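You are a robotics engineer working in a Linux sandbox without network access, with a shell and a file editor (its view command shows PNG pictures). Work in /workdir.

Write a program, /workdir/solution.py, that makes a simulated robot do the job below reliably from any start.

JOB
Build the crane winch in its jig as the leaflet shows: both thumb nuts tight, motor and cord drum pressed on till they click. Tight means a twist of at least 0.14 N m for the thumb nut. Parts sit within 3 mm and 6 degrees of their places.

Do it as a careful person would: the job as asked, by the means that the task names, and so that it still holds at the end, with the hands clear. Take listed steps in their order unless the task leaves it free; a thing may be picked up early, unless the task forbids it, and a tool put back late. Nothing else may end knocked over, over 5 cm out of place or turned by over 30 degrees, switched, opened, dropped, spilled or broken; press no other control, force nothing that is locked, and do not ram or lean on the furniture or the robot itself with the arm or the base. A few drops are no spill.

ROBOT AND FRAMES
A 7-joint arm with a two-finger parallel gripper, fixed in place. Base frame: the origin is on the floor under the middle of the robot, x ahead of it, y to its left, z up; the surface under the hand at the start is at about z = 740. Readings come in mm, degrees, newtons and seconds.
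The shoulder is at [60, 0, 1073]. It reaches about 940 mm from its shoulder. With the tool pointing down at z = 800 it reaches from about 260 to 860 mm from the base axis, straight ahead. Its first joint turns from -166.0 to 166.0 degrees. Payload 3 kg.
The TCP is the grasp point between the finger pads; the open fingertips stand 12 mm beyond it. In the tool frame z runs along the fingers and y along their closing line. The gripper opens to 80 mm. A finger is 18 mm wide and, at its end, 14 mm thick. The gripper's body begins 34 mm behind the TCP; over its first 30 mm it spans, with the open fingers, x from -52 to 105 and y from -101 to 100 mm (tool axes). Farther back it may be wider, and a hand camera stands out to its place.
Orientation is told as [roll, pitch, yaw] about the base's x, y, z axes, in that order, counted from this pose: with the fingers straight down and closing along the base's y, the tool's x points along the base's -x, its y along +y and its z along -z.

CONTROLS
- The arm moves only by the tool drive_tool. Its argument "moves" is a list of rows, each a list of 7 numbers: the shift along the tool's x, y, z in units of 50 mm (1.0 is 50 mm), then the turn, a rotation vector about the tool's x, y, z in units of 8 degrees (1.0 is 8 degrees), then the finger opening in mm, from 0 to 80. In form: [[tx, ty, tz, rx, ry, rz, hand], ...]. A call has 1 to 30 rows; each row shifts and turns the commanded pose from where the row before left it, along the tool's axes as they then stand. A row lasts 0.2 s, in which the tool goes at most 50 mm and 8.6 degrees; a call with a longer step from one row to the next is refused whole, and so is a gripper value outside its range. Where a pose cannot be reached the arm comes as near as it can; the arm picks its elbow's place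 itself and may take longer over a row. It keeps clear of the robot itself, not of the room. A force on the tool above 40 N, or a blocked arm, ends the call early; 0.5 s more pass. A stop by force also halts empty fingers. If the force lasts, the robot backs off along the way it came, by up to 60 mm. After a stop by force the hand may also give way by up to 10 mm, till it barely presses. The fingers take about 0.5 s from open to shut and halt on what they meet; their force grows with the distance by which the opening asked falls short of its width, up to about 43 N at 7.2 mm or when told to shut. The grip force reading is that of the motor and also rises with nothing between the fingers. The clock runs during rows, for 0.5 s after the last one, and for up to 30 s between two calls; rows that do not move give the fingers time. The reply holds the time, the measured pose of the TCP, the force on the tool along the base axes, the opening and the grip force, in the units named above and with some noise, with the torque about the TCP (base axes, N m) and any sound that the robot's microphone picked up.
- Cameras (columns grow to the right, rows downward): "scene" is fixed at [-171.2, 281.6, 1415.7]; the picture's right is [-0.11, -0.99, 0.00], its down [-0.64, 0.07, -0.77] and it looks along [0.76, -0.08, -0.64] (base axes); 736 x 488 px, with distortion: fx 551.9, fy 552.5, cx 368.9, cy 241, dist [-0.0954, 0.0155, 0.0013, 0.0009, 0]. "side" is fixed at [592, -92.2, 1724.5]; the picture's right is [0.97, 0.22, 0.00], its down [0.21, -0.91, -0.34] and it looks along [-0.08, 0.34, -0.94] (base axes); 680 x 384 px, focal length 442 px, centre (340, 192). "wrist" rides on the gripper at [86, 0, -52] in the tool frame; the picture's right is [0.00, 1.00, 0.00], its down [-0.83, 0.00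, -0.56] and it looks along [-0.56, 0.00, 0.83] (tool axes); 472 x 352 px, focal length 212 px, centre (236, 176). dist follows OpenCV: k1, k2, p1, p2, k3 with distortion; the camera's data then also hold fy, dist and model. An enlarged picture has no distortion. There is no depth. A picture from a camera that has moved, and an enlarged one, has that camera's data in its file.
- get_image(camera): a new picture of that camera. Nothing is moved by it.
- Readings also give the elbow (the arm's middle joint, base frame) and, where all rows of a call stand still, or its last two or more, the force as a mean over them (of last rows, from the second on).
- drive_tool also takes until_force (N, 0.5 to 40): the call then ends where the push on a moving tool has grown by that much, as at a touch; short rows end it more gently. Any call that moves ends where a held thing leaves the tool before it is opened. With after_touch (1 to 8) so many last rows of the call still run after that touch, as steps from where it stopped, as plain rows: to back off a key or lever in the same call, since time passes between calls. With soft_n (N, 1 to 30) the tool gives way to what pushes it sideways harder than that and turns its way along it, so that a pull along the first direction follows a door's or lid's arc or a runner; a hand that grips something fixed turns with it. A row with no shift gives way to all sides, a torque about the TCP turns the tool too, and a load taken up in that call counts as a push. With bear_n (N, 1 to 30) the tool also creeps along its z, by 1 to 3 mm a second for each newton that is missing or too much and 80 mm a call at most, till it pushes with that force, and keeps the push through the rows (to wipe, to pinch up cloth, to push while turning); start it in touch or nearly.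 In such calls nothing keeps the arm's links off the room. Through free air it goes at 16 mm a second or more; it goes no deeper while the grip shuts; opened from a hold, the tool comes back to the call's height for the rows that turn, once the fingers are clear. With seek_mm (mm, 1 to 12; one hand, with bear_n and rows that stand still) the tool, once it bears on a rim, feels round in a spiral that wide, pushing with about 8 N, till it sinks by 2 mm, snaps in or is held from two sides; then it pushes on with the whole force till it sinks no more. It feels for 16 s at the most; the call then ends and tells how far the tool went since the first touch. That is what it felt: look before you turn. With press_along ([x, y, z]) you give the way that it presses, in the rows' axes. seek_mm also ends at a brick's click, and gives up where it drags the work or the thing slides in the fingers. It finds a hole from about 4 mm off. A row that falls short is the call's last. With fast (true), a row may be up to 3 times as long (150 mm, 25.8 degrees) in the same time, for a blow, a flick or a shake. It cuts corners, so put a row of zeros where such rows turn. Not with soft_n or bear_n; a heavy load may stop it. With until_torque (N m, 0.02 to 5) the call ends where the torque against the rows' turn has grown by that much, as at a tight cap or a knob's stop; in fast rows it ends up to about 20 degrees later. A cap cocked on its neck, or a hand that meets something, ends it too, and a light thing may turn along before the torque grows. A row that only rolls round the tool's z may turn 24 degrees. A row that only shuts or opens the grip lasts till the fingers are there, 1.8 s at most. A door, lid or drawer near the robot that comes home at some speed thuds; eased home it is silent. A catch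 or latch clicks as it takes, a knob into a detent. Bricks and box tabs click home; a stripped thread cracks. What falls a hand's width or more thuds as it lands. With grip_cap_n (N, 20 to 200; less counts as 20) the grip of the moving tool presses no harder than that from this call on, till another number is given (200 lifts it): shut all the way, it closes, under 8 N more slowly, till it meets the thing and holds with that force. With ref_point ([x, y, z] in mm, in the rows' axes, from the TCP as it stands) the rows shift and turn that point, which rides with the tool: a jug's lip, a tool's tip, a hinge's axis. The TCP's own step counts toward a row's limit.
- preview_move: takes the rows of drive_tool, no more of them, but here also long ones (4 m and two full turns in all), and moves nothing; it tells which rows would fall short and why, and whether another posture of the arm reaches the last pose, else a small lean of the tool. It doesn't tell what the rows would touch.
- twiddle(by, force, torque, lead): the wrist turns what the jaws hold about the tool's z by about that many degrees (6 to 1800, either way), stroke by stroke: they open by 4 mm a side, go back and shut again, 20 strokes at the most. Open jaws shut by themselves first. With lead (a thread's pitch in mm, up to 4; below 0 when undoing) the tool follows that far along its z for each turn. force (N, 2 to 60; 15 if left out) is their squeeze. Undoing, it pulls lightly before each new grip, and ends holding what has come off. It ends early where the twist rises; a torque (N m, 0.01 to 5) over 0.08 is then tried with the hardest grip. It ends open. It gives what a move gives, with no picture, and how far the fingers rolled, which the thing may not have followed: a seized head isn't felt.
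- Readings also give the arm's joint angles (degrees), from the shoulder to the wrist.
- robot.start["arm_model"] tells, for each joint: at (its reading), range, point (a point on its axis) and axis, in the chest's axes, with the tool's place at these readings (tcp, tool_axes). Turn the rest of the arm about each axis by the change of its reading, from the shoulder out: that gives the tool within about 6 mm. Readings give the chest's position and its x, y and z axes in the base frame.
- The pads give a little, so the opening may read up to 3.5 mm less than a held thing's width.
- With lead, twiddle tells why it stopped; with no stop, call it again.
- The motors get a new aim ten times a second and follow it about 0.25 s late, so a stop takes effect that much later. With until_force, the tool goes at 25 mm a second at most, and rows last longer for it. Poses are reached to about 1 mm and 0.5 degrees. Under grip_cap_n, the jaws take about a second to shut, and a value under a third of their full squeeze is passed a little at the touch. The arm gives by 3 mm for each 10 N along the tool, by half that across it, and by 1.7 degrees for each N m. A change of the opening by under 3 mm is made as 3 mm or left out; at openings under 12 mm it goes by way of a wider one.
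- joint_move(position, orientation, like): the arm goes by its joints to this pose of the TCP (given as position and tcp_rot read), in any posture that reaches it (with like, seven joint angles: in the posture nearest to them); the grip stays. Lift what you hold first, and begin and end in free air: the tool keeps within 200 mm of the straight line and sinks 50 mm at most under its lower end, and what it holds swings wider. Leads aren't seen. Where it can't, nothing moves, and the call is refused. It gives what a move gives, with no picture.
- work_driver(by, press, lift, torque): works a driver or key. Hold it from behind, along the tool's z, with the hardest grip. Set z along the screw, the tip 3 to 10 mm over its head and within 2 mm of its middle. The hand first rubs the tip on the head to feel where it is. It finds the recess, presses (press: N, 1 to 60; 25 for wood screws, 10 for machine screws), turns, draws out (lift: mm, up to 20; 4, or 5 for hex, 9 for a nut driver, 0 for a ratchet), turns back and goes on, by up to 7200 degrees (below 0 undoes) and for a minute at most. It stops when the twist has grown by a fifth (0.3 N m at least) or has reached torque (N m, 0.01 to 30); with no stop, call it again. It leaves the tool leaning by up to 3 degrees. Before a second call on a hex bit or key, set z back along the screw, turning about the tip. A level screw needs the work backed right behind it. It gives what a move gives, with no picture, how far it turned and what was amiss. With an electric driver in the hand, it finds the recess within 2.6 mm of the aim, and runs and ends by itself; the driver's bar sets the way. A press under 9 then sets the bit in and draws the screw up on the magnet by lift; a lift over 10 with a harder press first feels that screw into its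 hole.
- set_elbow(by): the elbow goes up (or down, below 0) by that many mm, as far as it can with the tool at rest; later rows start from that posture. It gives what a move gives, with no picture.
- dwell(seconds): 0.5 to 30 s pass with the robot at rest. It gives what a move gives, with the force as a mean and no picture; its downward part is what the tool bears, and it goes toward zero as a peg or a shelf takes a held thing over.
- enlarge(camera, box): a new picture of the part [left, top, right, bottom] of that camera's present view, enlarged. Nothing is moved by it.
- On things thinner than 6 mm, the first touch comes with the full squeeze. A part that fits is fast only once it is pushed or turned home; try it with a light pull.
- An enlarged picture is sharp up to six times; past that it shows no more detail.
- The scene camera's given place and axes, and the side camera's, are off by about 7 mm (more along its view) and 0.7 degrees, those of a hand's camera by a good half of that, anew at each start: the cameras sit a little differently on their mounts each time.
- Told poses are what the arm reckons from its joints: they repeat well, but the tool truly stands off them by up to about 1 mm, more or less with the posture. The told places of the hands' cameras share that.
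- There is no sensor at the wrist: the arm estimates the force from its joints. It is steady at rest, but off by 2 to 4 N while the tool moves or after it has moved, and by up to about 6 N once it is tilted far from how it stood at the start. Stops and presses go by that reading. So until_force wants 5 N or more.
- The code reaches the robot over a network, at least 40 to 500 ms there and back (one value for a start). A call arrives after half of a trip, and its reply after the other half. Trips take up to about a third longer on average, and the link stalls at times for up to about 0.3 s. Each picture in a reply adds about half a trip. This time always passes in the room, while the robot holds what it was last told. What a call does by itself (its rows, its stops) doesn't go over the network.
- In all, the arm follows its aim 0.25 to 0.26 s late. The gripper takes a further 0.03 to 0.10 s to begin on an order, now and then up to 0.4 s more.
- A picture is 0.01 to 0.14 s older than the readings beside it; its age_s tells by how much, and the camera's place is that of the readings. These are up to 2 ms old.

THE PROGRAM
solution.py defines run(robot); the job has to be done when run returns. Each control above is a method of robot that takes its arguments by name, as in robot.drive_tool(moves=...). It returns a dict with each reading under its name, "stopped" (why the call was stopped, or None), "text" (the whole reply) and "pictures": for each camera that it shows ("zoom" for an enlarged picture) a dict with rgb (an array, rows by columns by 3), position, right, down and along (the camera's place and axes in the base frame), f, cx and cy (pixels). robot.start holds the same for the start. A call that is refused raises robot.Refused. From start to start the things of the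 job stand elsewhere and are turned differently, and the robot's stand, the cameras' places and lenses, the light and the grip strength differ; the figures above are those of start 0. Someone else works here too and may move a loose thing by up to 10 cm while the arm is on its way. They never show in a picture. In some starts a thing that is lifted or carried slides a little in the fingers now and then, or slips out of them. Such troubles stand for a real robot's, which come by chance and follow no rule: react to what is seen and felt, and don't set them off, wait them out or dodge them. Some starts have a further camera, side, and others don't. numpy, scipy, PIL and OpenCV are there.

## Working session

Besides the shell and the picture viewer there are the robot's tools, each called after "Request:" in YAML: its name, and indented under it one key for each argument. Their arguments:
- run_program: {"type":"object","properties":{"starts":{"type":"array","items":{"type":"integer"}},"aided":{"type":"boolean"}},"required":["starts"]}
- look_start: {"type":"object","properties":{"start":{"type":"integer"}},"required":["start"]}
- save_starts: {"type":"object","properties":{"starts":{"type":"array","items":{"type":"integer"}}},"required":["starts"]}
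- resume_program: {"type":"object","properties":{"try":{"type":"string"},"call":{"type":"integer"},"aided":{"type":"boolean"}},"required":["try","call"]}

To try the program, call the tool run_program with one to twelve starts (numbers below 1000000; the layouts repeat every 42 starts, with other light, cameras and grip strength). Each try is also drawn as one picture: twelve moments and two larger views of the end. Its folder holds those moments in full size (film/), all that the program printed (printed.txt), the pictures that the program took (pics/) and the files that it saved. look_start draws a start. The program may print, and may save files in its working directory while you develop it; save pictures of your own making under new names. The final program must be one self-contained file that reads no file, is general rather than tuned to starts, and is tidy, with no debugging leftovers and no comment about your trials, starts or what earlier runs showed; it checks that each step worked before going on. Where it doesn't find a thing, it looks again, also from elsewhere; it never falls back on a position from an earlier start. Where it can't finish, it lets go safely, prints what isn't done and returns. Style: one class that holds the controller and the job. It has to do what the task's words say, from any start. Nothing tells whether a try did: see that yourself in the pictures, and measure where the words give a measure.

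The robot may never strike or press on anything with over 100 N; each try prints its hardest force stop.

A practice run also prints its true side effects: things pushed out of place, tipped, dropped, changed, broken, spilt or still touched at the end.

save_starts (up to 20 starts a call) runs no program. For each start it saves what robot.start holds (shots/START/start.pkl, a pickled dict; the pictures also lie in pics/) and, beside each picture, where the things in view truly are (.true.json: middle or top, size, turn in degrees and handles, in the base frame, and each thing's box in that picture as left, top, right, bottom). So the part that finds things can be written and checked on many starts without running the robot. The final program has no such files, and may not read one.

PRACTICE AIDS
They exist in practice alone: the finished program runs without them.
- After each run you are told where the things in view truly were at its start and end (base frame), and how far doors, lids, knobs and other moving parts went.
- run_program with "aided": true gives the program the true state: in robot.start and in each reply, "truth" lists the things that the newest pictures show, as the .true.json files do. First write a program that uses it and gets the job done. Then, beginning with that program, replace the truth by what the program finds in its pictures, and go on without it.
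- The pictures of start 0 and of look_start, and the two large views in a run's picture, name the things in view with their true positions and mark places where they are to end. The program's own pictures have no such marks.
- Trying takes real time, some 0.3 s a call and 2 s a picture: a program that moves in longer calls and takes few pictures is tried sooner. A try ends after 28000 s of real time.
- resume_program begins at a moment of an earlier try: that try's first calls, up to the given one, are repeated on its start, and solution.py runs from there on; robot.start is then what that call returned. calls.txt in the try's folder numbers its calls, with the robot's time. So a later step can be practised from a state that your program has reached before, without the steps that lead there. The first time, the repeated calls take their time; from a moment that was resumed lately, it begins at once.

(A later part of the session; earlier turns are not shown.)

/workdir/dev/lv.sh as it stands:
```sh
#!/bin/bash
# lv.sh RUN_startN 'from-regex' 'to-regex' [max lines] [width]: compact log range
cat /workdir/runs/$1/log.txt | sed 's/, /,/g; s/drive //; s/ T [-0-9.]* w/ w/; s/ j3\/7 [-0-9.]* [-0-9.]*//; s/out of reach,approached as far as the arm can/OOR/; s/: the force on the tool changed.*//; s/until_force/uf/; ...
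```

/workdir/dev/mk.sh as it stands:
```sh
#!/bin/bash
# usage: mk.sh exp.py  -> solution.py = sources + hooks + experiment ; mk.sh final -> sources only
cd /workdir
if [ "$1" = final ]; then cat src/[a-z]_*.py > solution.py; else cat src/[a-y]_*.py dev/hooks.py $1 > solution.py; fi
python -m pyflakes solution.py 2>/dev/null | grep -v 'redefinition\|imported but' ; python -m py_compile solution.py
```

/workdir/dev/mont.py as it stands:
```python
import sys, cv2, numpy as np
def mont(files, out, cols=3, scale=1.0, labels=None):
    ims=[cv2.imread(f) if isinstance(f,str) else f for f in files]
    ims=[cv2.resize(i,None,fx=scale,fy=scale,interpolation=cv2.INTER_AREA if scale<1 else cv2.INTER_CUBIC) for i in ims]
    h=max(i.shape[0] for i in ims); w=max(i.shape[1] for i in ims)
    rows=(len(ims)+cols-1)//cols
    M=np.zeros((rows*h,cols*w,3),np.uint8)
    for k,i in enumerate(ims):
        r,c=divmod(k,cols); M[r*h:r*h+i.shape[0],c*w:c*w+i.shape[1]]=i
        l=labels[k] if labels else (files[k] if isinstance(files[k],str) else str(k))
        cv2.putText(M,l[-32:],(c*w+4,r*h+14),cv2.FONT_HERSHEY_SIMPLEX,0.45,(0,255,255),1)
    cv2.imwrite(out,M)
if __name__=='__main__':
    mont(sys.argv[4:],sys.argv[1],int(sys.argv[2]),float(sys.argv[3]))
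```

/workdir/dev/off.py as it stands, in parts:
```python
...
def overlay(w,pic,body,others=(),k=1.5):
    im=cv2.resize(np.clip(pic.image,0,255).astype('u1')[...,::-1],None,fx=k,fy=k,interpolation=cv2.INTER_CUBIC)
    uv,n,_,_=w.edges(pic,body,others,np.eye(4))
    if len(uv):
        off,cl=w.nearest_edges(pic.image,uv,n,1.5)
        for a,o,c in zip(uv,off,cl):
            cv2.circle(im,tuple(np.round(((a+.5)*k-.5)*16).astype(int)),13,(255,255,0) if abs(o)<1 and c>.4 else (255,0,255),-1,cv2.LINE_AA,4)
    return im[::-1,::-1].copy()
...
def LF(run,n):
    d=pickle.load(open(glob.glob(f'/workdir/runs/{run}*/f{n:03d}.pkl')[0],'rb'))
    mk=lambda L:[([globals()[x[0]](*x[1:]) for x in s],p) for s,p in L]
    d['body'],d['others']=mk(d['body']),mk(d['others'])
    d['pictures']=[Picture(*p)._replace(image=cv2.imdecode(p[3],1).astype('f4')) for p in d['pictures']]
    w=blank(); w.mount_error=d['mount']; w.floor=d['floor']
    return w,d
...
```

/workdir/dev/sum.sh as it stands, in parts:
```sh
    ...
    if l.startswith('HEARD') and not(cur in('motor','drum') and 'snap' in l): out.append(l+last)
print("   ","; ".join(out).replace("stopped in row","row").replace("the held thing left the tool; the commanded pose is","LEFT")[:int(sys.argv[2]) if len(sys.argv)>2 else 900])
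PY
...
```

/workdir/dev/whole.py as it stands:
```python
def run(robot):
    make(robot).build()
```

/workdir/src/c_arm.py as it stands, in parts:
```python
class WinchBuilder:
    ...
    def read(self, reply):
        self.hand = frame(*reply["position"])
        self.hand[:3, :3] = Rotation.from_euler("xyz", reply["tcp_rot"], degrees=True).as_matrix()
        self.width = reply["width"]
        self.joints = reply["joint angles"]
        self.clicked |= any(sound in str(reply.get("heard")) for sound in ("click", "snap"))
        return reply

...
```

View /workdir/dev/m1.png

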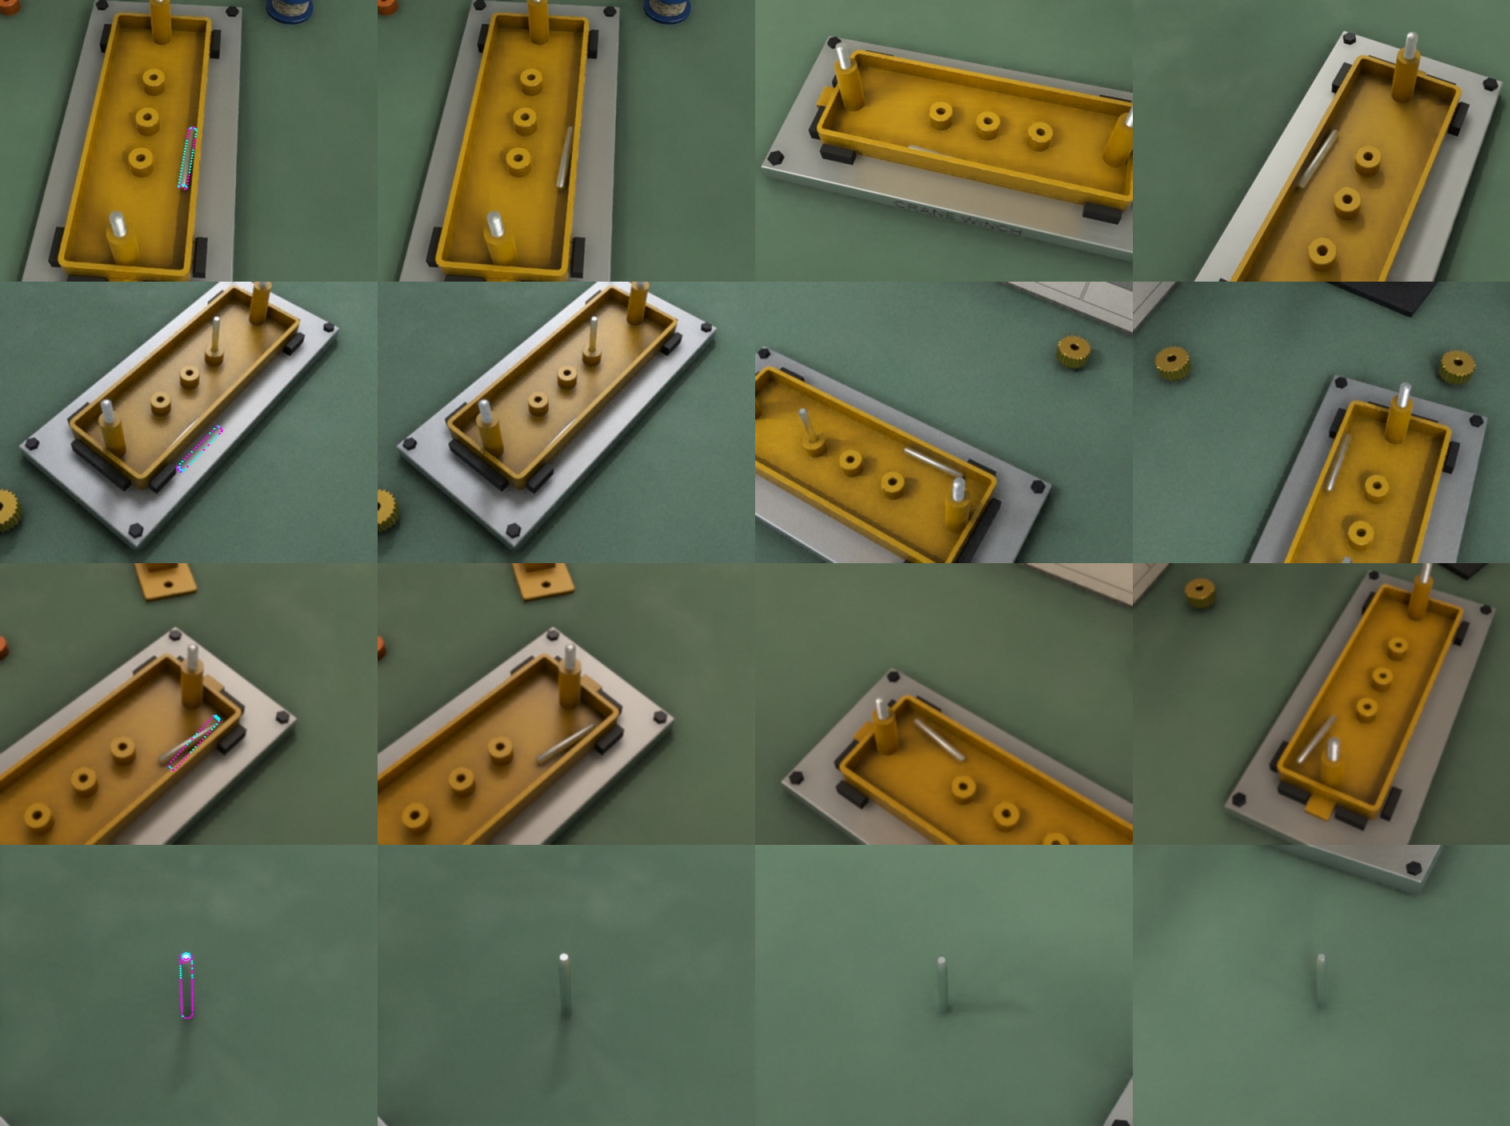

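```bash
cd /workdir && dev/mk.sh dev/whole.py
```

```text
(no output)
```

Request:
run_program:
  starts: [14,3,2,47,50,58]
  aided: true

```text
start 14: the program ran to its end; ended at 782 s after 392 calls; force stops 1, the hardest at 40 N; side effects: none; picture: runs/033_start14/film.png
truly, at the start (base frame, mm): winch case middle [424.0, 395.0, 763.0], turned -41.0 degrees; long shaft middle [733.0, 70.0, 775.0], turned 146.0 degrees; red gear middle [767.0, -13.0, 756.0], turned 146.0 degrees; green gear middle [821.0, -49.0, 756.0], turned 146.0 degrees; white gear middle [713.0, 23.0, 756.0], turned 146.0 degrees; bridge plate middle [365.0, 233.0, 746.0], turned -82.0 degrees; spacer middle [852.0, 201.0, 744.0], turned 72.0 degrees; thumb nut middle [495.0, 137.0, 747.0], turned -2.0 degrees; thumb nut middle [546.0, -65.0, 747.0], turned -111.0 degrees; winch motor middle [850.0, -11.0, 766.0], turned -34.0 degrees; cord drum middle [555.0, 115.0, 752.0], turned -168.0 degrees; top knob middle [104.0, 479.0, 755.0], turned -45.0 degrees; leaflet middle [714.0, 428.0, 873.0], turned -33.0 degrees
truly, at the end (base frame, mm): winch case middle [596.0, 207.0, 773.0], turned -45.0 degrees; short shaft middle [602.0, 200.0, 770.0], turned 148.0 degrees; short shaft middle [585.0, 217.0, 770.0], turned 84.0 degrees; red gear middle [621.0, 182.0, 772.0], turned 136.0 degrees; green gear middle [602.0, 201.0, 772.0], turned -178.0 degrees; white gear middle [585.0, 217.0, 772.0], turned 167.0 degrees; bridge plate middle [600.0, 203.0, 789.0], turned -45.0 degrees; thumb nut middle [552.0, 250.0, 793.0], turned 68.0 degrees; thumb nut middle [647.0, 156.0, 793.0], turned -156.0 degrees; winch motor middle [571.0, 231.0, 796.0], turned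 -45.0 degrees; cord drum middle [621.0, 182.0, 807.0], turned -123.0 degrees; leaflet middle [714.0, 428.0, 873.0], turned -33.0 degrees; gear stand middle [778.0, 3.0, 749.0], turned -33.0 degrees
Trying again: the motor slipped out of the fingers.
Trying again: the spacer is not where it was.
The winch is built.

start 3: the program ran to its end; ended at 821 s after 368 calls; force stops 0; side effects: none; picture: runs/033_start3/film.png
truly, at the start (base frame, mm): winch case middle [15.0, 569.0, 763.0], turned -143.0 degrees; long shaft middle [457.0, 493.0, 775.0], turned -152.0 degrees; red gear middle [547.0, 483.0, 756.0], turned -152.0 degrees; green gear middle [604.0, 514.0, 756.0], turned -152.0 degrees; white gear middle [489.0, 453.0, 756.0], turned -152.0 degrees; bridge plate middle [333.0, 384.0, 746.0], turned -155.0 degrees; spacer middle [123.0, 350.0, 744.0], turned 141.0 degrees; thumb nut middle [133.0, 613.0, 747.0], turned 167.0 degrees; thumb nut middle [139.0, 572.0, 747.0], turned -114.0 degrees; winch motor middle [585.0, 557.0, 766.0], turned 28.0 degrees; cord drum middle [491.0, 306.0, 752.0], turned 165.0 degrees; centre column middle [-250.0, 517.0, 801.0], turned 0.0 degrees
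truly, at the end (base frame, mm): winch case middle [275.0, 517.0, 773.0], turned 0.0 degrees; short shaft middle [284.0, 517.0, 770.0], turned -169.0 degrees; short shaft middle [260.0, 517.0, 770.0], turned 164.0 degrees; red gear middle [310.0, 517.0, 772.0], turned -106.0 degrees; green gear middle [284.0, 517.0, 772.0], turned -136.0 degrees; white gear middle [260.0, 517.0, 772.0], turned -135.0 degrees; bridge plate middle [280.0, 517.0, 789.0], turned 0.0 degrees; spacer middle [310.0, 517.0, 790.0], turned 123.0 degrees; thumb nut middle [347.0, 517.0, 793.0], turned 68.0 degrees; thumb nut middle [213.0, 517.0, 793.0], turned -66.0 degrees; winch motor middle [239.0, 517.0, 796.0], turned 0.0 degrees; cord drum middle [310.0, 517.0, 807.0], turned 150.0 degrees; gear stand middle [537.0, 500.0, 749.0], turned 28.0 degrees; leaflet middle [325.0, 793.0, 873.0], turned -2.0 degrees
The winch is built.

start 2: the program ran to its end; ended at 862 s after 413 calls; force stops 0; side effects: none; picture: runs/033_start2/film.png
truly, at the start (base frame, mm): winch case middle [522.0, 489.0, 763.0], turned -148.0 degrees; long shaft middle [818.0, 184.0, 775.0], turned 122.0 degrees; red gear middle [815.0, 94.0, 756.0], turned 122.0 degrees; green gear middle [850.0, 39.0, 756.0], turned 122.0 degrees; white gear middle [781.0, 149.0, 756.0], turned 122.0 degrees; bridge plate middle [332.0, 398.0, 746.0], turned -89.0 degrees; spacer middle [613.0, 397.0, 744.0], turned -62.0 degrees; thumb nut middle [687.0, 353.0, 747.0], turned -75.0 degrees; thumb nut middle [735.0, 305.0, 747.0], turned 123.0 degrees; winch motor middle [891.0, 61.0, 766.0], turned -58.0 degrees; cord drum middle [562.0, 18.0, 752.0], turned 18.0 degrees
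truly, at the end (base frame, mm): winch case middle [595.0, 277.0, 773.0], turned -45.0 degrees; short shaft middle [585.0, 288.0, 770.0], turned 148.0 degrees; red gear middle [620.0, 252.0, 772.0], turned -180.0 degrees; green gear middle [602.0, 271.0, 772.0], turned 105.0 degrees; white gear middle [585.0, 288.0, 772.0], turned 151.0 degrees; bridge plate middle [599.0, 274.0, 789.0], turned -45.0 degrees; spacer middle [620.0, 252.0, 790.0], turned -47.0 degrees; thumb nut middle [646.0, 226.0, 793.0], turned -105.0 degrees; thumb nut middle [552.0, 321.0, 793.0], turned 154.0 degrees; winch motor middle [571.0, 302.0, 796.0], turned -44.0 degrees; cord drum middle [621.0, 252.0, 807.0], turned 33.0 degrees; leaflet middle [856.0, 421.0, 873.0], turned -43.0 degrees; gear stand middle [832.0, 105.0, 749.0], turned -58.0 degrees
Trying again: the bridge slipped out of the fingers.
The winch is built.

start 47: the program ran to its end; ended at 761 s after 390 calls; force stops 0; side effects: none; picture: runs/033_start47/film.png
truly, at the start (base frame, mm): winch case middle [434.0, 438.0, 763.0], turned 113.0 degrees; long shaft middle [721.0, 144.0, 775.0], turned 115.0 degrees; red gear middle [708.0, 55.0, 756.0], turned 115.0 degrees; green gear middle [736.0, -4.0, 756.0], turned 115.0 degrees; white gear middle [680.0, 113.0, 756.0], turned 115.0 degrees; bridge plate middle [354.0, 254.0, 746.0], turned -165.0 degrees; spacer middle [473.0, 171.0, 744.0], turned 44.0 degrees; thumb nut middle [453.0, 55.0, 747.0], turned -98.0 degrees; thumb nut middle [684.0, 319.0, 747.0], turned -137.0 degrees; winch motor middle [780.0, 13.0, 766.0], turned -65.0 degrees; cord drum middle [428.0, 132.0, 752.0], turned -159.0 degrees; leaflet middle [707.0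, 484.0, 873.0], turned -42.0 degrees
truly, at the end (base frame, mm): winch case middle [560.0, 242.0, 773.0], turned -45.0 degrees; short shaft middle [549.0, 253.0, 770.0], turned -168.0 degrees; red gear middle [585.0, 218.0, 772.0], turned 107.0 degrees; green gear middle [566.0, 236.0, 772.0], turned -180.0 degrees; white gear middle [550.0, 253.0, 772.0], turned 149.0 degrees; bridge plate middle [564.0, 238.0, 789.0], turned -45.0 degrees; thumb nut middle [516.0, 286.0, 793.0], turned -118.0 degrees; thumb nut middle [611.0, 192.0, 793.0], turned 158.0 degrees; winch motor middle [535.0, 267.0, 796.0], turned -45.0 degrees; cord drum middle [585.0, 217.0, 807.0], turned -159.0 degrees; gear stand middle [726.0, 63.0, 749.0], turned -65.0 degrees; leaflet middle [707.0, 484.0, 873.0], turned -42.0 degrees
Trying again: the right nut slipped out of the fingers.
The winch is built.

start 50: the program ran to its end; ended at 677 s after 343 calls; force stops 0; side effects: none; picture: runs/033_start50/film.png
truly, at the start (base frame, mm): winch case middle [464.0, 400.0, 763.0], turned -132.0 degrees; long shaft middle [815.0, 172.0, 775.0], turned 118.0 degrees; red gear middle [806.0, 82.0, 756.0], turned 118.0 degrees; green gear middle [837.0, 25.0, 756.0], turned 118.0 degrees; white gear middle [775.0, 139.0, 756.0], turned 118.0 degrees; bridge plate middle [316.0, 291.0, 746.0], turned -156.0 degrees; spacer middle [380.0, 221.0, 744.0], turned 80.0 degrees; thumb nut middle [592.0, 351.0, 747.0], turned -10.0 degrees; thumb nut middle [549.0, 18.0, 747.0], turned -71.0 degrees; winch motor middle [880.0, 44.0, 766.0], turned -62.0 degrees; cord drum middle [396.0, 83.0, 752.0], turned -40.0 degrees
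truly, at the end (base frame, mm): winch case middle [596.0, 206.0, 773.0], turned -45.0 degrees; short shaft middle [585.0, 217.0, 770.0], turned 147.0 degrees; red gear middle [621.0, 182.0, 772.0], turned 164.0 degrees; green gear middle [602.0, 200.0, 772.0], turned 103.0 degrees; white gear middle [585.0, 217.0, 772.0], turned 148.0 degrees; bridge plate middle [600.0, 203.0, 789.0], turned -45.0 degrees; spacer middle [621.0, 182.0, 790.0], turned 65.0 degrees; thumb nut middle [552.0, 250.0, 793.0], turned -27.0 degrees; thumb nut middle [647.0, 156.0, 793.0], turned -156.0 degrees; winch motor middle [571.0, 232.0, 796.0], turned -44.0 degrees; cord drum middle [621.0, 182.0, 807.0], turned -25.0 degrees; gear stand middle [823.0, 92.0, 749.0], turned -62.0 degrees; leaflet middle [790.0, 424.0, 873.0], turned -43.0 degrees
The winch is built.

start 58: the program ran to its end; ended at 720 s after 376 calls; force stops 0; side effects: none; picture: runs/033_start58/film.png
truly, at the start (base frame, mm): winch case middle [521.0, 450.0, 763.0], turned -84.0 degrees; long shaft middle [761.0, 83.0, 775.0], turned 169.0 degrees; red gear middle [824.0, 20.0, 756.0], turned 169.0 degrees; green gear middle [888.0, 7.0, 756.0], turned 169.0 degrees; white gear middle [761.0, 32.0, 756.0], turned 169.0 degrees; bridge plate middle [383.0, 327.0, 746.0], turned 83.0 degrees; spacer middle [555.0, 267.0, 744.0], turned 128.0 degrees; thumb nut middle [424.0, 194.0, 747.0], turned -93.0 degrees; thumb nut middle [776.0, 272.0, 747.0], turned 93.0 degrees; winch motor middle [900.0, 52.0, 766.0], turned -11.0 degrees; cord drum middle [736.0, 372.0, 752.0], turned 61.0 degrees
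truly, at the end (base frame, mm): winch case middle [666.0, 277.0, 773.0], turned -45.0 degrees; short shaft middle [673.0, 271.0, 770.0], turned -170.0 degrees; short shaft middle [656.0, 288.0, 770.0], turned -158.0 degrees; red gear middle [691.0, 252.0, 772.0], turned 153.0 degrees; green gear middle [673.0, 271.0, 772.0], turned 154.0 degrees; white gear middle [656.0, 288.0, 772.0], turned 168.0 degrees; bridge plate middle [670.0, 273.0, 789.0], turned -45.0 degrees; thumb nut middle [717.0, 226.0, 793.0], turned 172.0 degrees; thumb nut middle [622.0, 321.0, 793.0], turned -5.0 degrees; winch motor middle [642.0, 302.0, 796.0], turned -44.0 degrees; cord drum middle [692.0, 252.0, 807.0], turned 46.0 degrees; leaflet middle [839.0, 499.0, 873.0], turned -39.0 degrees; gear stand middle [828.0, 39.0, 749.0], turned -11.0 degrees
The winch is built.
```

```bash
cd /workdir; dev/sum.sh 033 600; for s in 14 3 2 47 50 58; do echo "-- $s"; grep -h "until_torque\|<< tighten" runs/033_start$s/log.txt | sed -E "s/.*until_torque': ([0-9.]*)\} p \[[^]]*\] \[[^,]*,[^,]*, ([-0-9.]*)\] F \[[^]]*\] T ([-0-9.]*) w ([0-9.]*) g ([0-9.]*) j3.7 [-0-9.]* [-0-9.]* (.{0,17}).*/u\1 y\2 T\3 g\5 \6/" | tr '\n' ';' | sed 's/<< tighten/\n/g; s/stopped in row/STOP/g'; echo; done
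```

```text
== 033_start14: 392 782.2 s dr | The winch is built.
    grip21.0; seek(bridge)#195; STOP#195:row 3: it sank and bears again, or is held from two sides; ; STOP#315:row 7: LEFT ; the motor slipped out of the fingers.#315; comb motor#317; FOUND motor at [328.6, 25.4, 26.0] tilt 0.0 yaw 10; the spacer is not where it was.#345; search spacer#347
== 033_start2: 413 861.7 s dr | The winch is built.
    grip31.6; insert middle shaft  gap -0.7 x3; STOP#189:row 9: LEFT ; HEARD thud#189; the bridge slipped out of the fingers.#189; comb bridge#191; FOUND bridge at [-207.8, -76.5, 6.9] tilt 0.0 yaw -34; search right nut#280
== 033_start3: 368 820.4 s dr | The winch is built.
    grip25.7
== 033_start47: 390 760.9 s dr | The winch is built.
    grip42.7; STOP#255:row 4: LEFT; the right nut slipped out of the fingers.#255; comb right nut#257; FOUND right nut at [24.6, 149.2, 7.3] tilt 0.0 yaw -115
== 033_start50: 343 677.0 s dr | The winch is built.
    grip36.4
== 033_start58: 376 720.2 s dr | The winch is built.
    grip43.0; insert motor  gap 0.9 x5
-- 14
u0.3 y165.9 T0.03 g21.0  {'stops so far':;u0.3 y168.5 T0.06 g21.4 STOP 6:;u0.3 y165.5 T0.2 g21.6  {'stops so far':;u0.17 y185.9 T0.11 g21.1 STOP 3:;
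 left nut  ;u0.3 y-14.5 T0.09 g20.3  {'stops so far':;u0.3 y-14.6 T0.05 g21.5  {'stops so far':;u0.3 y-14.7 T0.19 g21.0  {'stops so far':;u0.17 y4.5 T-0.09 g21.0 STOP 3:;u0.17 y11.8 T-0.07 g21.0 STOP 3:;
 right nut  ;
-- 3
u0.3 y165.2 T0.14 g25.8  ;u0.3 y165.2 T0.17 g26.0  ;u0.3 y165.0 T0.13 g25.7  ;u0.17 y-167.7 T-0.09 g26.1 STOP 2:;u0.17 y-167.4 T0.01 g26.4 STOP 2:;
 left nut  ;u0.3 y165.1 T0.23 g26.0  ;u0.3 y165.3 T0.19 g26.5  ;u0.3 y-178.2 T0.15 g25.8 STOP 4:;u0.17 y165.1 T0.16 g26.1  ;u0.17 y-176.4 T-0.09 g26.1 STOP 3:;
 right nut  ;
-- 2
u0.3 y165.2 T0.06 g31.3  ;u0.3 y165.5 T-0.1 g32.0  ;u0.3 y165.6 T0.03 g31.9  ;u0.17 y185.1 T-0.1 g31.8 STOP 3:;u0.17 y181.9 T0.05 g32.3 STOP 4:;
 left nut  ;u0.3 y184.6 T0.0 g32.0 STOP 3:;u0.3 y165.3 T0.15 g32.2  ;u0.3 y165.3 T0.15 g32.1  ;u0.17 y165.3 T0.06 g32.2  ;u0.17 y189.8 T-0.04 g32.1 STOP 3:;
 right nut  ;
-- 47
u0.3 y165.3 T0.16 g42.7  ;u0.3 y164.8 T0.07 g43.1  ;u0.3 y188.6 T0.02 g43.4 STOP 3:;u0.17 y164.7 T0.2 g43.1  ;u0.17 y192.8 T-0.06 g43.4 STOP 2:;
 left nut  ;u0.3 y165.7 T0.19 g43.3  ;u0.3 y165.8 T0.06 g42.8  ;u0.3 y180.2 T-0.04 g42.4 STOP 4:;u0.17 y189.3 T-0.07 g43.0 STOP 3:;
 right nut  ;
-- 50
u0.3 y181.1 T-0.12 g37.6 STOP 4:;u0.3 y187.4 T-0.17 g37.4 STOP 3:;
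 left nut  ;u0.3 y-0.5 T-0.2 g36.8 STOP 4:;u0.3 y-14.1 T0.07 g37.3  ;u0.3 y9.6 T-0.27 g37.6 STOP 3:;
 right nut  ;
-- 58
u0.3 y184.5 T-0.18 g43.0 STOP 3:;u0.3 y183.6 T-0.1 g43.2 STOP 3:;
 left nut  ;u0.3 y165.5 T-0.03 g42.9  ;u0.3 y183.5 T-0.26 g43.2 STOP 3:;u0.3 y165.3 T0.02 g43.0  ;u0.17 y194.2 T-0.07 g42.5 STOP 2:;
 right nut  ;
```

```bash
cd /workdir && grep -n "stops so far" runs/033_start14/log.txt | head -1 | cut -c1-330; dev/lv.sh 033_start14 '>> insert bridge' '<< mount bridge' 40 190; echo; dev/lv.sh 033_start58 '>> insert motor' '<< mount motor' 60 170
```

```text
8:#9 t19 drive n17 {'until_force': 6.0} p [-0.05, 0.66, 22.3] [-0.1, 0.0, 89.9] F [2.6, -2.4, -0.6] T 0.1 w 20.5 g 0.0 j3/7 -18.6 -41.3 stopped in row 8: the force on the tool passed its limit at 40 N (the  {'stops so far': '1, the hardest at 40 N'}
>> insert bridge
#175 t295 n7  p [-192.24,-140.1,39.5] [0.2,0.0,143.2] F [2.3,-1.3,-0.3] w 33.5 g 21.2  {'stops so far': '1,the hardest at 40 N'}
#176 t299 n16  p [-6.78,-0.38,122.1] [0.1,0.0,180.2] F [0.7,-2.7,0.3] w 33.5 g 20.7  {'stops so far': '1,the hardest at 40 N'}
    TRUE in hand [-6.4,0.1,-8.4] tilt 0 mine [-6.5,0.0,-6.9] tilt 0.1
   fit95 bridge q=0.65 d [0.06,-0.11,-0.47,0.02,-0.06,0.05] at [-0.32,-0.25,108.25] 0.0 tilt 0.1
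   fit96 bridge q=0.64 d [0.01,-0.1,-0.49,-0.0,-0.11,0.04] at [-0.28,-0.25,108.23] 0.0 tilt 0.1
   fit97 bridge q=0.55 d [0.2,0.08,-0.18,0.15,1.18,-0.23] at [-0.18,-0.5,108.69] -0.3 tilt 1.2
   fit98 case q=0.54 d [0.23,0.95,0.09,-0.0,0.04,-0.32] at [-0.34,0.85,10.03] -0.3 tilt 0.1
#179 t302 n8  p [-7.13,0.83,87.0] [0.1,0.0,180.2] F [0.6,-1.2,1.4] w 33.5 g 20.6  {'stops so far': '1,the hardest at 40 N'}
    TRUE in hand [-6.8,-0.1,-8.3] tilt 0 mine [-6.5,-0.1,-7.3] tilt 0.1
   fit99 bridge q=0.71 d [0.05,-0.17,-0.16,0.24,-0.18,0.08] at [-0.69,0.97,73.46] 0.1 tilt 0.2
   fit100 bridge q=0.70 d [0.01,-0.17,-0.18,0.19,-0.24,0.07] at [-0.66,0.98,73.43] 0.1 tilt 0.3
   fit101 bridge q=0.70 d [0.05,-0.17,-0.14,0.24,-0.19,0.07] at [-0.69,0.97,73.47] 0.1 tilt 0.2
   fit102 case q=0.77 d [-0.14,0.78,-0.26,-0.0,0.13,-0.04] at [-0.47,1.63,9.77] -0.3 tilt 0.2
#182 t306 n7  p [-6.56,1.81,87.0] [0.1,0.0,180.2] F [0.4,-1.8,1.1] w 33.5 g 20.8  {'stops so far': '1,the hardest at 40 N'}
#183 t308 n7  p [-6.56,1.67,86.9] [0.1,0.0,180.2] F [1.7,-1.4,1.3] w 33.5 g 20.9  {'stops so far': '1,the hardest at 40 N'}
#184 t310 n8 {'uf': 6.0} p [-6.85,1.67,85.1] [0.0,0.0,180.2] F [0.4,-2.1,1.0] w 33.5 g 20.9 STOP 7
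#185 t311 n2  p [-6.56,1.25,89.6] [0.1,0.0,180.2] F [0.6,-1.8,0.0] w 33.5 g 21.0  {'stops so far': '1,the hardest at 40 N'}
#186 t313 n3  p [-7.98,0.83,87.0] [0.1,0.0,179.7] F [0.3,-2.3,1.5] w 33.5 g 20.8  {'stops so far': '1,the hardest at 40 N'}
    TRUE in hand [-6.2,-0.2,-8.3] tilt 0 mine [-6.5,-0.1,-7.0] tilt 0.2
   fit103 bridge q=0.68 d [0.12,-0.29,-0.33,0.24,0.01,0.1] at [-1.57,1.04,73.31] -0.4 tilt 0.1
   fit104 bridge q=0.67 d [0.01,-0.29,-0.36,0.24,-0.06,0.11] at [-1.47,1.04,73.27] -0.4 tilt 0.2
   fit105 bridge q=0.70 d [0.14,-0.29,-0.23,0.24,0.1,0.1] at [-1.56,1.03,73.42] -0.4 tilt 0.2
   fit106 case q=0.72 d [-0.06,0.45,0.19,-0.0,0.03,-0.15] at [-0.53,2.09,9.95] -0.5 tilt 0.2
#189 t316 n7  p [-8.19,2.17,86.5] [0.1,0.0,179.7] F [0.7,-2.8,0.9] w 33.5 g 21.5  {'stops so far': '1,the hardest at 40 N'}
#190 t318 n7  p [-7.2,1.46,86.7] [0.1,0.0,179.7] F [1.7,-3.1,0.3] w 33.5 g 21.4  {'stops so far': '1,the hardest at 40 N'}
#191 t320 n7 {'uf': 6.0} p [-7.41,1.39,80.0] [0.1,0.0,179.7] F [1.0,-2.3,1.1] w 33.5 g 21.5  {'stops so far': '1,the hardest at 40 N'}
#192 t323 n13 {'uf': 6} p [-6.0,2.52,70.8] [-0.1,-0.3,179.6] F [0.7,-2.0,1.4] w 33.5 g 21.1 STOP 7
#193 t324 n9 {'uf': 9} p [-6.92,2.03,69.8] [0.3,0.3,179.7] F [0.6,-2.1,0.5] w 33.5 g 21.1 STOP 3
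#194 t326 n9 {'uf': 12} p [-6.21,1.46,63.6] [0.2,-0.3,179.8] F [-1.2,-2.4,2.5] w 33.5 g 20.7 STOP 6
#195 t329 n3 {'bear_n': 9,'seek_mm': 2.5,'press_along': [0.00523596383141958,-0.003490603566237813,0.9999801999887294]} p [-6.35,0.75,56.7] [0.0,2.4,180.2] F [1.3,-2.7,1.5] w 33.5 g 21.4 STO
    TEXT mean force: [-0.96,-3.21,6.85] | torque: [0.31,0.09,0.18] | the tool went since the first touch: [-0.9,-0.4,-7.0] | stops so far: 1,the hardest at 40 N | STOP 3: it sank and bears a
<< insert bridge  gap 0.6
#196 t331 n3  p [-6.28,0.82,56.7] [-0.1,2.4,180.2] F [1.2,-2.5,1.3] w 42.6 g 0.0  {'stops so far': '1,the hardest at 40 N'}
#197 t332 n5  p [-6.07,0.75,102.3] [-0.1,2.4,180.2] F [1.7,-2.5,-0.3] w 42.6 g 0.0  {'stops so far': '1,the hardest at 40 N'}
>> check_seat bridge
    TRUE moved bridge plate [1.1,1.0,48.7] yaw -0.1 tilt 0
   fit107 bridge q=0.71 d [-0.09,-0.18,0.54,0.09,1.01,0.03] at [0.51,0.86,43.19] 0.1 tilt 1.4
<< check_seat bridge  
<< mount bridge  

>> insert motor
#297 t596 n7  p [313.3,2.13,68.7] [0.4,29.9,214.3] F [3.3,0.4,-0.9] w 14.0 g 43.2  
#298 t602 n22  p [-46.42,0.07,93.6] [0.8,29.8,180.8] F [2.0,1.1,-0.3] w 14.0 g 43.0  
    TRUE in hand [2.9,1.0,-18.7] tilt 0 mine [2.6,-0.1,-17.9] tilt 0.4
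   fit120 motor q=0.74 d [-0.06,0.24,0.23,0.06,0.05,-0.04] at [-39.76,-0.42,58.26] 0.0 tilt 0.4
   fit121 motor q=0.78 d [-0.0,0.25,0.14,0.1,0.16,0.02] at [-39.75,-0.44,58.19] 0.1 tilt 0.4
   fit122 motor q=0.77 d [0.01,0.25,0.09,0.09,0.17,0.01] at [-39.75,-0.43,58.14] 0.1 tilt 0.4
   fit123 case+bridge q=0.73 d [-0.55,-0.16,-0.22,-0.01,0.0,-0.04] at [0.36,-0.06,9.88] 0.1 tilt 0.2
#301 t605 n4  p [-46.49,-0.29,83.2] [0.8,29.8,180.8] F [1.3,-0.6,-0.7] w 14.0 g 43.0  
    TRUE in hand [2.6,0.6,-18.3] tilt 1 mine [2.5,0.2,-17.7] tilt 0.4
   fit124 motor q=0.62 d [0.07,0.04,0.44,0.43,-0.02,0.02] at [-40.0,-0.79,48.07] 0.1 tilt 0.8
   fit125 motor q=0.65 d [-0.0,0.07,0.79,0.32,0.02,0.06] at [-39.91,-0.74,48.42] 0.1 tilt 0.7
   fit126 motor q=0.65 d [0.23,0.03,0.06,0.35,0.19,-0.25] at [-40.04,-0.77,47.72] -0.2 tilt 0.7
   fit127 case+bridge q=0.72 d [-0.27,0.0,-0.02,-0.0,0.0,0.05] at [0.09,-0.05,9.87] 0.2 tilt 0.2
#304 t608 n7  p [-47.83,0.07,83.5] [0.8,29.8,180.8] F [1.9,-0.1,1.2] w 14.0 g 42.9  
#305 t610 n7  p [-46.2,0.56,84.0] [0.8,29.8,180.8] F [2.1,-0.8,1.0] w 14.0 g 42.8  
#306 t612 n8 {'uf': 6.0} p [-46.13,1.06,81.5] [0.8,29.8,180.8] F [2.1,-1.0,0.0] w 14.0 g 42.8 STOP 7
#307 t614 n2  p [-46.34,0.99,87.4] [0.8,29.8,180.9] F [2.1,-1.5,0.5] w 14.0 g 43.1  
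#308 t615 n3  p [-47.97,0.21,83.9] [0.0,29.6,180.4] F [2.0,-0.6,0.5] w 14.0 g 43.5  
    TRUE in hand [3.4,0.6,-18.6] tilt 0 mine [2.5,0.1,-17.5] tilt 0.3
   fit128 motor q=0.73 d [-0.17,0.24,0.05,0.16,0.11,0.14] at [-41.29,0.12,48.37] 0.2 tilt 0.3
   fit129 motor q=0.72 d [-0.01,0.28,-0.24,0.12,0.42,0.24] at [-41.27,0.12,48.11] 0.3 tilt 0.3
   fit130 motor q=0.73 d [-0.17,0.25,0.04,0.16,0.17,0.17] at [-41.26,0.11,48.37] 0.3 tilt 0.2
   fit131 case+bridge q=0.72 d [0.12,0.11,-0.2,-0.0,0.01,-0.06] at [0.21,0.05,9.67] 0.1 tilt 0.2
#311 t618 n7 {'uf': 6.0} p [-48.26,0.07,81.6] [0.0,29.6,180.5] F [2.6,-0.9,0.7] w 14.0 g 43.0 STOP 6
#312 t619 n2  p [-48.11,0.21,87.7] [0.0,29.6,180.4] F [2.0,-0.3,-0.2] w 14.0 g 43.1  
#313 t620 n3  p [-45.92,0.14,84.3] [0.0,29.6,180.5] F [2.1,-0.9,0.5] w 14.0 g 43.0  
    TRUE in hand [2.5,0.6,-18.5] tilt 0 mine [2.4,0.2,-17.9] tilt 0.3
   fit132 motor q=0.67 d [0.08,0.25,0.47,0.24,0.02,0.07] at [-39.55,-0.02,49.17] 0.3 tilt 0.3
   fit133 motor q=0.69 d [0.0,0.24,0.77,0.22,-0.03,-0.01] at [-39.5,-0.0,49.48] 0.2 tilt 0.4
   fit134 motor q=0.73 d [0.28,0.28,0.11,0.23,0.34,0.16] at [-39.55,-0.03,48.86] 0.3 tilt 0.1
   fit135 case+bridge q=0.70 d [-0.29,-0.15,0.23,-0.01,0.01,0.02] at [-0.08,-0.1,9.9] 0.1 tilt 0.2
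#316 t624 n8 {'uf': 6.0} p [-45.78,0.14,81.2] [0.1,29.6,180.5] F [0.3,-0.5,0.0] w 14.0 g 43.3 STOP 6
#317 t625 n2  p [-45.99,0.21,88.1] [0.0,29.6,180.4] F [0.0,0.2,0.3] w 14.0 g 43.2  
#318 t626 n3  p [-46.77,-1.13,84.0] [0.8,29.8,180.8] F [2.7,1.2,1.2] w 14.0 g 43.6  
    TRUE in hand [3.4,0.5,-18.8] tilt 1 mine [2.5,0.2,-17.4] tilt 0.6
   fit136 motor q=0.68 d [-0.09,0.1,0.38,0.06,0.1,0.28] at [-40.05,-1.44,48.82] 0.4 tilt 0.4
   fit137 motor q=0.67 d [-0.01,0.09,0.32,0.1,0.34,0.31] at [-39.99,-1.45,48.78] 0.4 tilt 0.5
   fit138 motor q=0.68 d [0.04,0.12,0.12,0.08,0.33,0.39] at [-40.04,-1.46,48.59] 0.5 tilt 0.5
   fit139 case+bridge q=0.74 d [0.4,0.03,0.07,0.01,0.01,0.03] at [0.33,-0.08,9.97] 0.2 tilt 0.2
#321 t630 n7  p [-47.76,-0.57,85.0] [0.8,29.8,180.8] F [2.2,0.0,0.5] w 14.0 g 43.3  
#322 t632 n7  p [-46.63,-0.85,84.5] [0.8,29.8,180.8] F [1.0,-0.5,-0.2] w 14.0 g 42.8  
#323 t634 n8 {'uf': 6.0} p [-46.56,-0.78,81.5] [0.8,29.8,180.8] F [1.0,0.2,-0.3] w 14.0 g 43.3 STOP 7
#324 t635 n2  p [-46.56,-1.06,87.8] [0.8,29.8,180.8] F [0.8,-0.6,0.5] w 14.0 g 43.1  
#325 t636 n3  p [-46.91,0.42,84.5] [0.0,29.6,179.9] F [1.9,-0.3,1.3] w 14.0 g 42.9  
    TRUE in hand [2.9,0.8,-18.5] tilt 0 mine [2.3,0.0,-17.6] tilt 0.3
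   fit140 motor q=0.69 d [0.07,-0.03,0.32,0.26,-0.0,0.29] at [-40.55,0.49,49.23] -0.1 tilt 0.3
   fit141 motor q=0.69 d [0.0,-0.02,0.6,0.26,-0.05,0.35] at [-40.5,0.49,49.5] -0.1 tilt 0.4
   fit142 motor q=0.73 d [0.22,0.01,0.07,0.26,0.24,0.44] at [-40.54,0.47,49.01] 0.0 tilt 0.1
   fit143 case+bridge q=0.70 d [-0.16,0.24,-0.15,0.0,-0.0,-0.01] at [0.16,0.16,9.81] 0.1 tilt 0.2
#328 t640 n7  p [-46.84,0.92,83.9] [0.0,29.6,180.0] F [1.3,-0.7,0.7] w 14.0 g 43.1  
#329 t642 n8 {'uf': 6.0} p [-46.84,1.06,77.2] [0.0,29.6,180.0] F [1.9,-0.5,1.6] w 14.0 g 43.3  
#330 t644 n5 {'uf': 6} p [-46.84,1.06,74.0] [0.0,29.6,179.9] F [0.9,0.0,1.1] w 13.8 g 43.6 STOP 4
>> press_home motor
#331 t646 n12 {'uf': 15} p [-46.84,1.06,74.0] [0.0,29.9,179.7] F [1.3,-1.4,-0.3] w 13.8 g 43.2 STOP 7
#332 t648 n12 {'uf': 22} p [-46.98,1.06,72.7] [0.4,29.7,180.4] F [-0.1,-2.0,1.8] w 13.8 g 42.9 STOP 8
    HEARD snap
<< press_home motor True gap 0.9
<< insert motor  gap 0.9
#333 t649 n3  p [-46.13,0.49,73.0] [0.4,29.7,180.4] F [1.2,-0.4,-0.5] w 23.0 g 0.1  
```

```bash
cd /workdir && grep -h -o "passed its limit at [0-9]* N" runs/0[23]*/log.txt | sort | uniq -c; grep -h "fit.* case q\|TRUE moved winch" runs/033_start14/log.txt | cut -c1-120 | head -24; python - <<'E'
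exec(open('/workdir/dev/off.py').read())
ims=[]
for n in (98,106):
    w,d=LF('033_start14',n)
    for p in d['pictures']: ims.append(overlay(w,p,[(s,d['motion']@q) for s,q in d['body']],d['others'],1.5))
cv2.imwrite('dev/m1.png',np.vstack([np.hstack(ims[:2]),np.hstack(ims[2:])]))
E
```

```text
      4 passed its limit at 40 N
      1 passed its limit at 48 N
      1 passed its limit at 50 N
      1 passed its limit at 55 N
   fit7 case q=0.78 d [-0.62, 1.39, 0.07, -0.0, -0.0, -0.14] at [-254.71, 13.34, 0.07] 3.9 tilt 0.0
   fit8 case q=0.65 d [0.6, -1.41, 0.05, 0.0, 0.0, -0.14] at [-254.69, 13.36, 0.05] -176.1 tilt 0.0
   fit9 case q=0.77 d [-0.04, -0.07, 0.17, -0.0, -0.0, 0.07] at [-254.75, 13.27, 0.24] 3.9 tilt 0.0
   fit10 case q=0.77 d [0.08, 0.0, -0.27, 0.09, -0.05, 0.01] at [0.01, -0.79, 28.66] 0.0 tilt 0.2
   fit11 case q=0.76 d [0.02, 0.01, -0.24, 0.07, -0.03, 0.02] at [0.08, -0.79, 28.7] 0.0 tilt 0.2
   fit12 case q=0.78 d [0.08, 0.01, -0.22, 0.07, -0.02, 0.02] at [0.03, -0.79, 28.72] 0.0 tilt 0.2
   fit14 case q=0.76 d [0.15, -0.36, 0.02, 0.03, 0.03, 0.01] at [-0.49, -0.44, 19.56] 0.0 tilt 0.1
   fit15 case q=0.74 d [0.02, -0.35, 0.09, 0.0, 0.05, 0.01] at [-0.35, -0.44, 19.62] 0.0 tilt 0.2
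   fit16 case q=0.76 d [0.17, -0.36, 0.01, 0.03, 0.03, 0.01] at [-0.51, -0.44, 19.55] 0.0 tilt 0.1
    TRUE moved winch case [-4.6, 1.0, 32.7] yaw -0.1 tilt 0
   fit18 case q=0.75 d [0.16, -0.28, -0.32, -0.2, 0.13, -0.01] at [0.31, 0.63, 9.87] 0.0 tilt 0.1
   fit23 case q=0.72 d [-0.18, -0.12, 0.26, -0.03, 0.0, -0.08] at [0.13, 0.51, 10.13] -0.1 tilt 0.2
   fit25 case q=0.71 d [0.31, 0.26, -0.1, -0.02, 0.01, 0.04] at [0.44, 0.77, 10.04] -0.0 tilt 0.2
   fit33 case q=0.74 d [-0.09, -0.54, -0.09, -0.01, 0.03, -0.04] at [0.35, 0.24, 9.95] -0.1 tilt 0.2
   fit37 case q=0.70 d [-0.07, 0.17, 0.36, -0.01, -0.03, 0.06] at [0.28, 0.41, 10.31] -0.0 tilt 0.2
   fit45 case q=0.75 d [-0.88, -0.8, -0.02, -0.04, 0.01, -0.1] at [-0.6, -0.39, 10.29] -0.1 tilt 0.2
   fit49 case q=0.73 d [-0.17, 0.05, -0.16, -0.02, -0.02, -0.02] at [-0.76, -0.34, 10.13] -0.1 tilt 0.3
   fit57 case q=0.80 d [0.07, 0.12, 0.0, 0.02, 0.02, -0.0] at [-0.69, -0.22, 10.13] -0.1 tilt 0.2
   fit62 case q=0.77 d [-0.07, -0.12, -0.18, -0.02, -0.01, 0.02] at [-0.76, -0.33, 9.95] -0.1 tilt 0.3
   fit70 case q=0.77 d [0.01, -0.05, 0.1, 0.08, 0.0, 0.04] at [-0.75, -0.39, 10.04] -0.1 tilt 0.2
   fit75 case q=0.77 d [-0.13, 0.03, 0.1, 0.03, -0.02, 0.04] at [-0.88, -0.35, 10.15] -0.0 tilt 0.2
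   fit83 case q=0.79 d [0.2, 0.36, -0.5, 0.02, -0.01, 0.02] at [-0.68, 0.01, 9.65] -0.0 tilt 0.1
   fit88 case q=0.78 d [0.11, -0.1, 0.29, 0.05, -0.04, 0.01] at [-0.57, -0.09, 9.94] 0.0 tilt 0.1
   fit98 case q=0.54 d [0.23, 0.95, 0.09, -0.0, 0.04, -0.32] at [-0.34, 0.85, 10.03] -0.3 tilt 0.1
```

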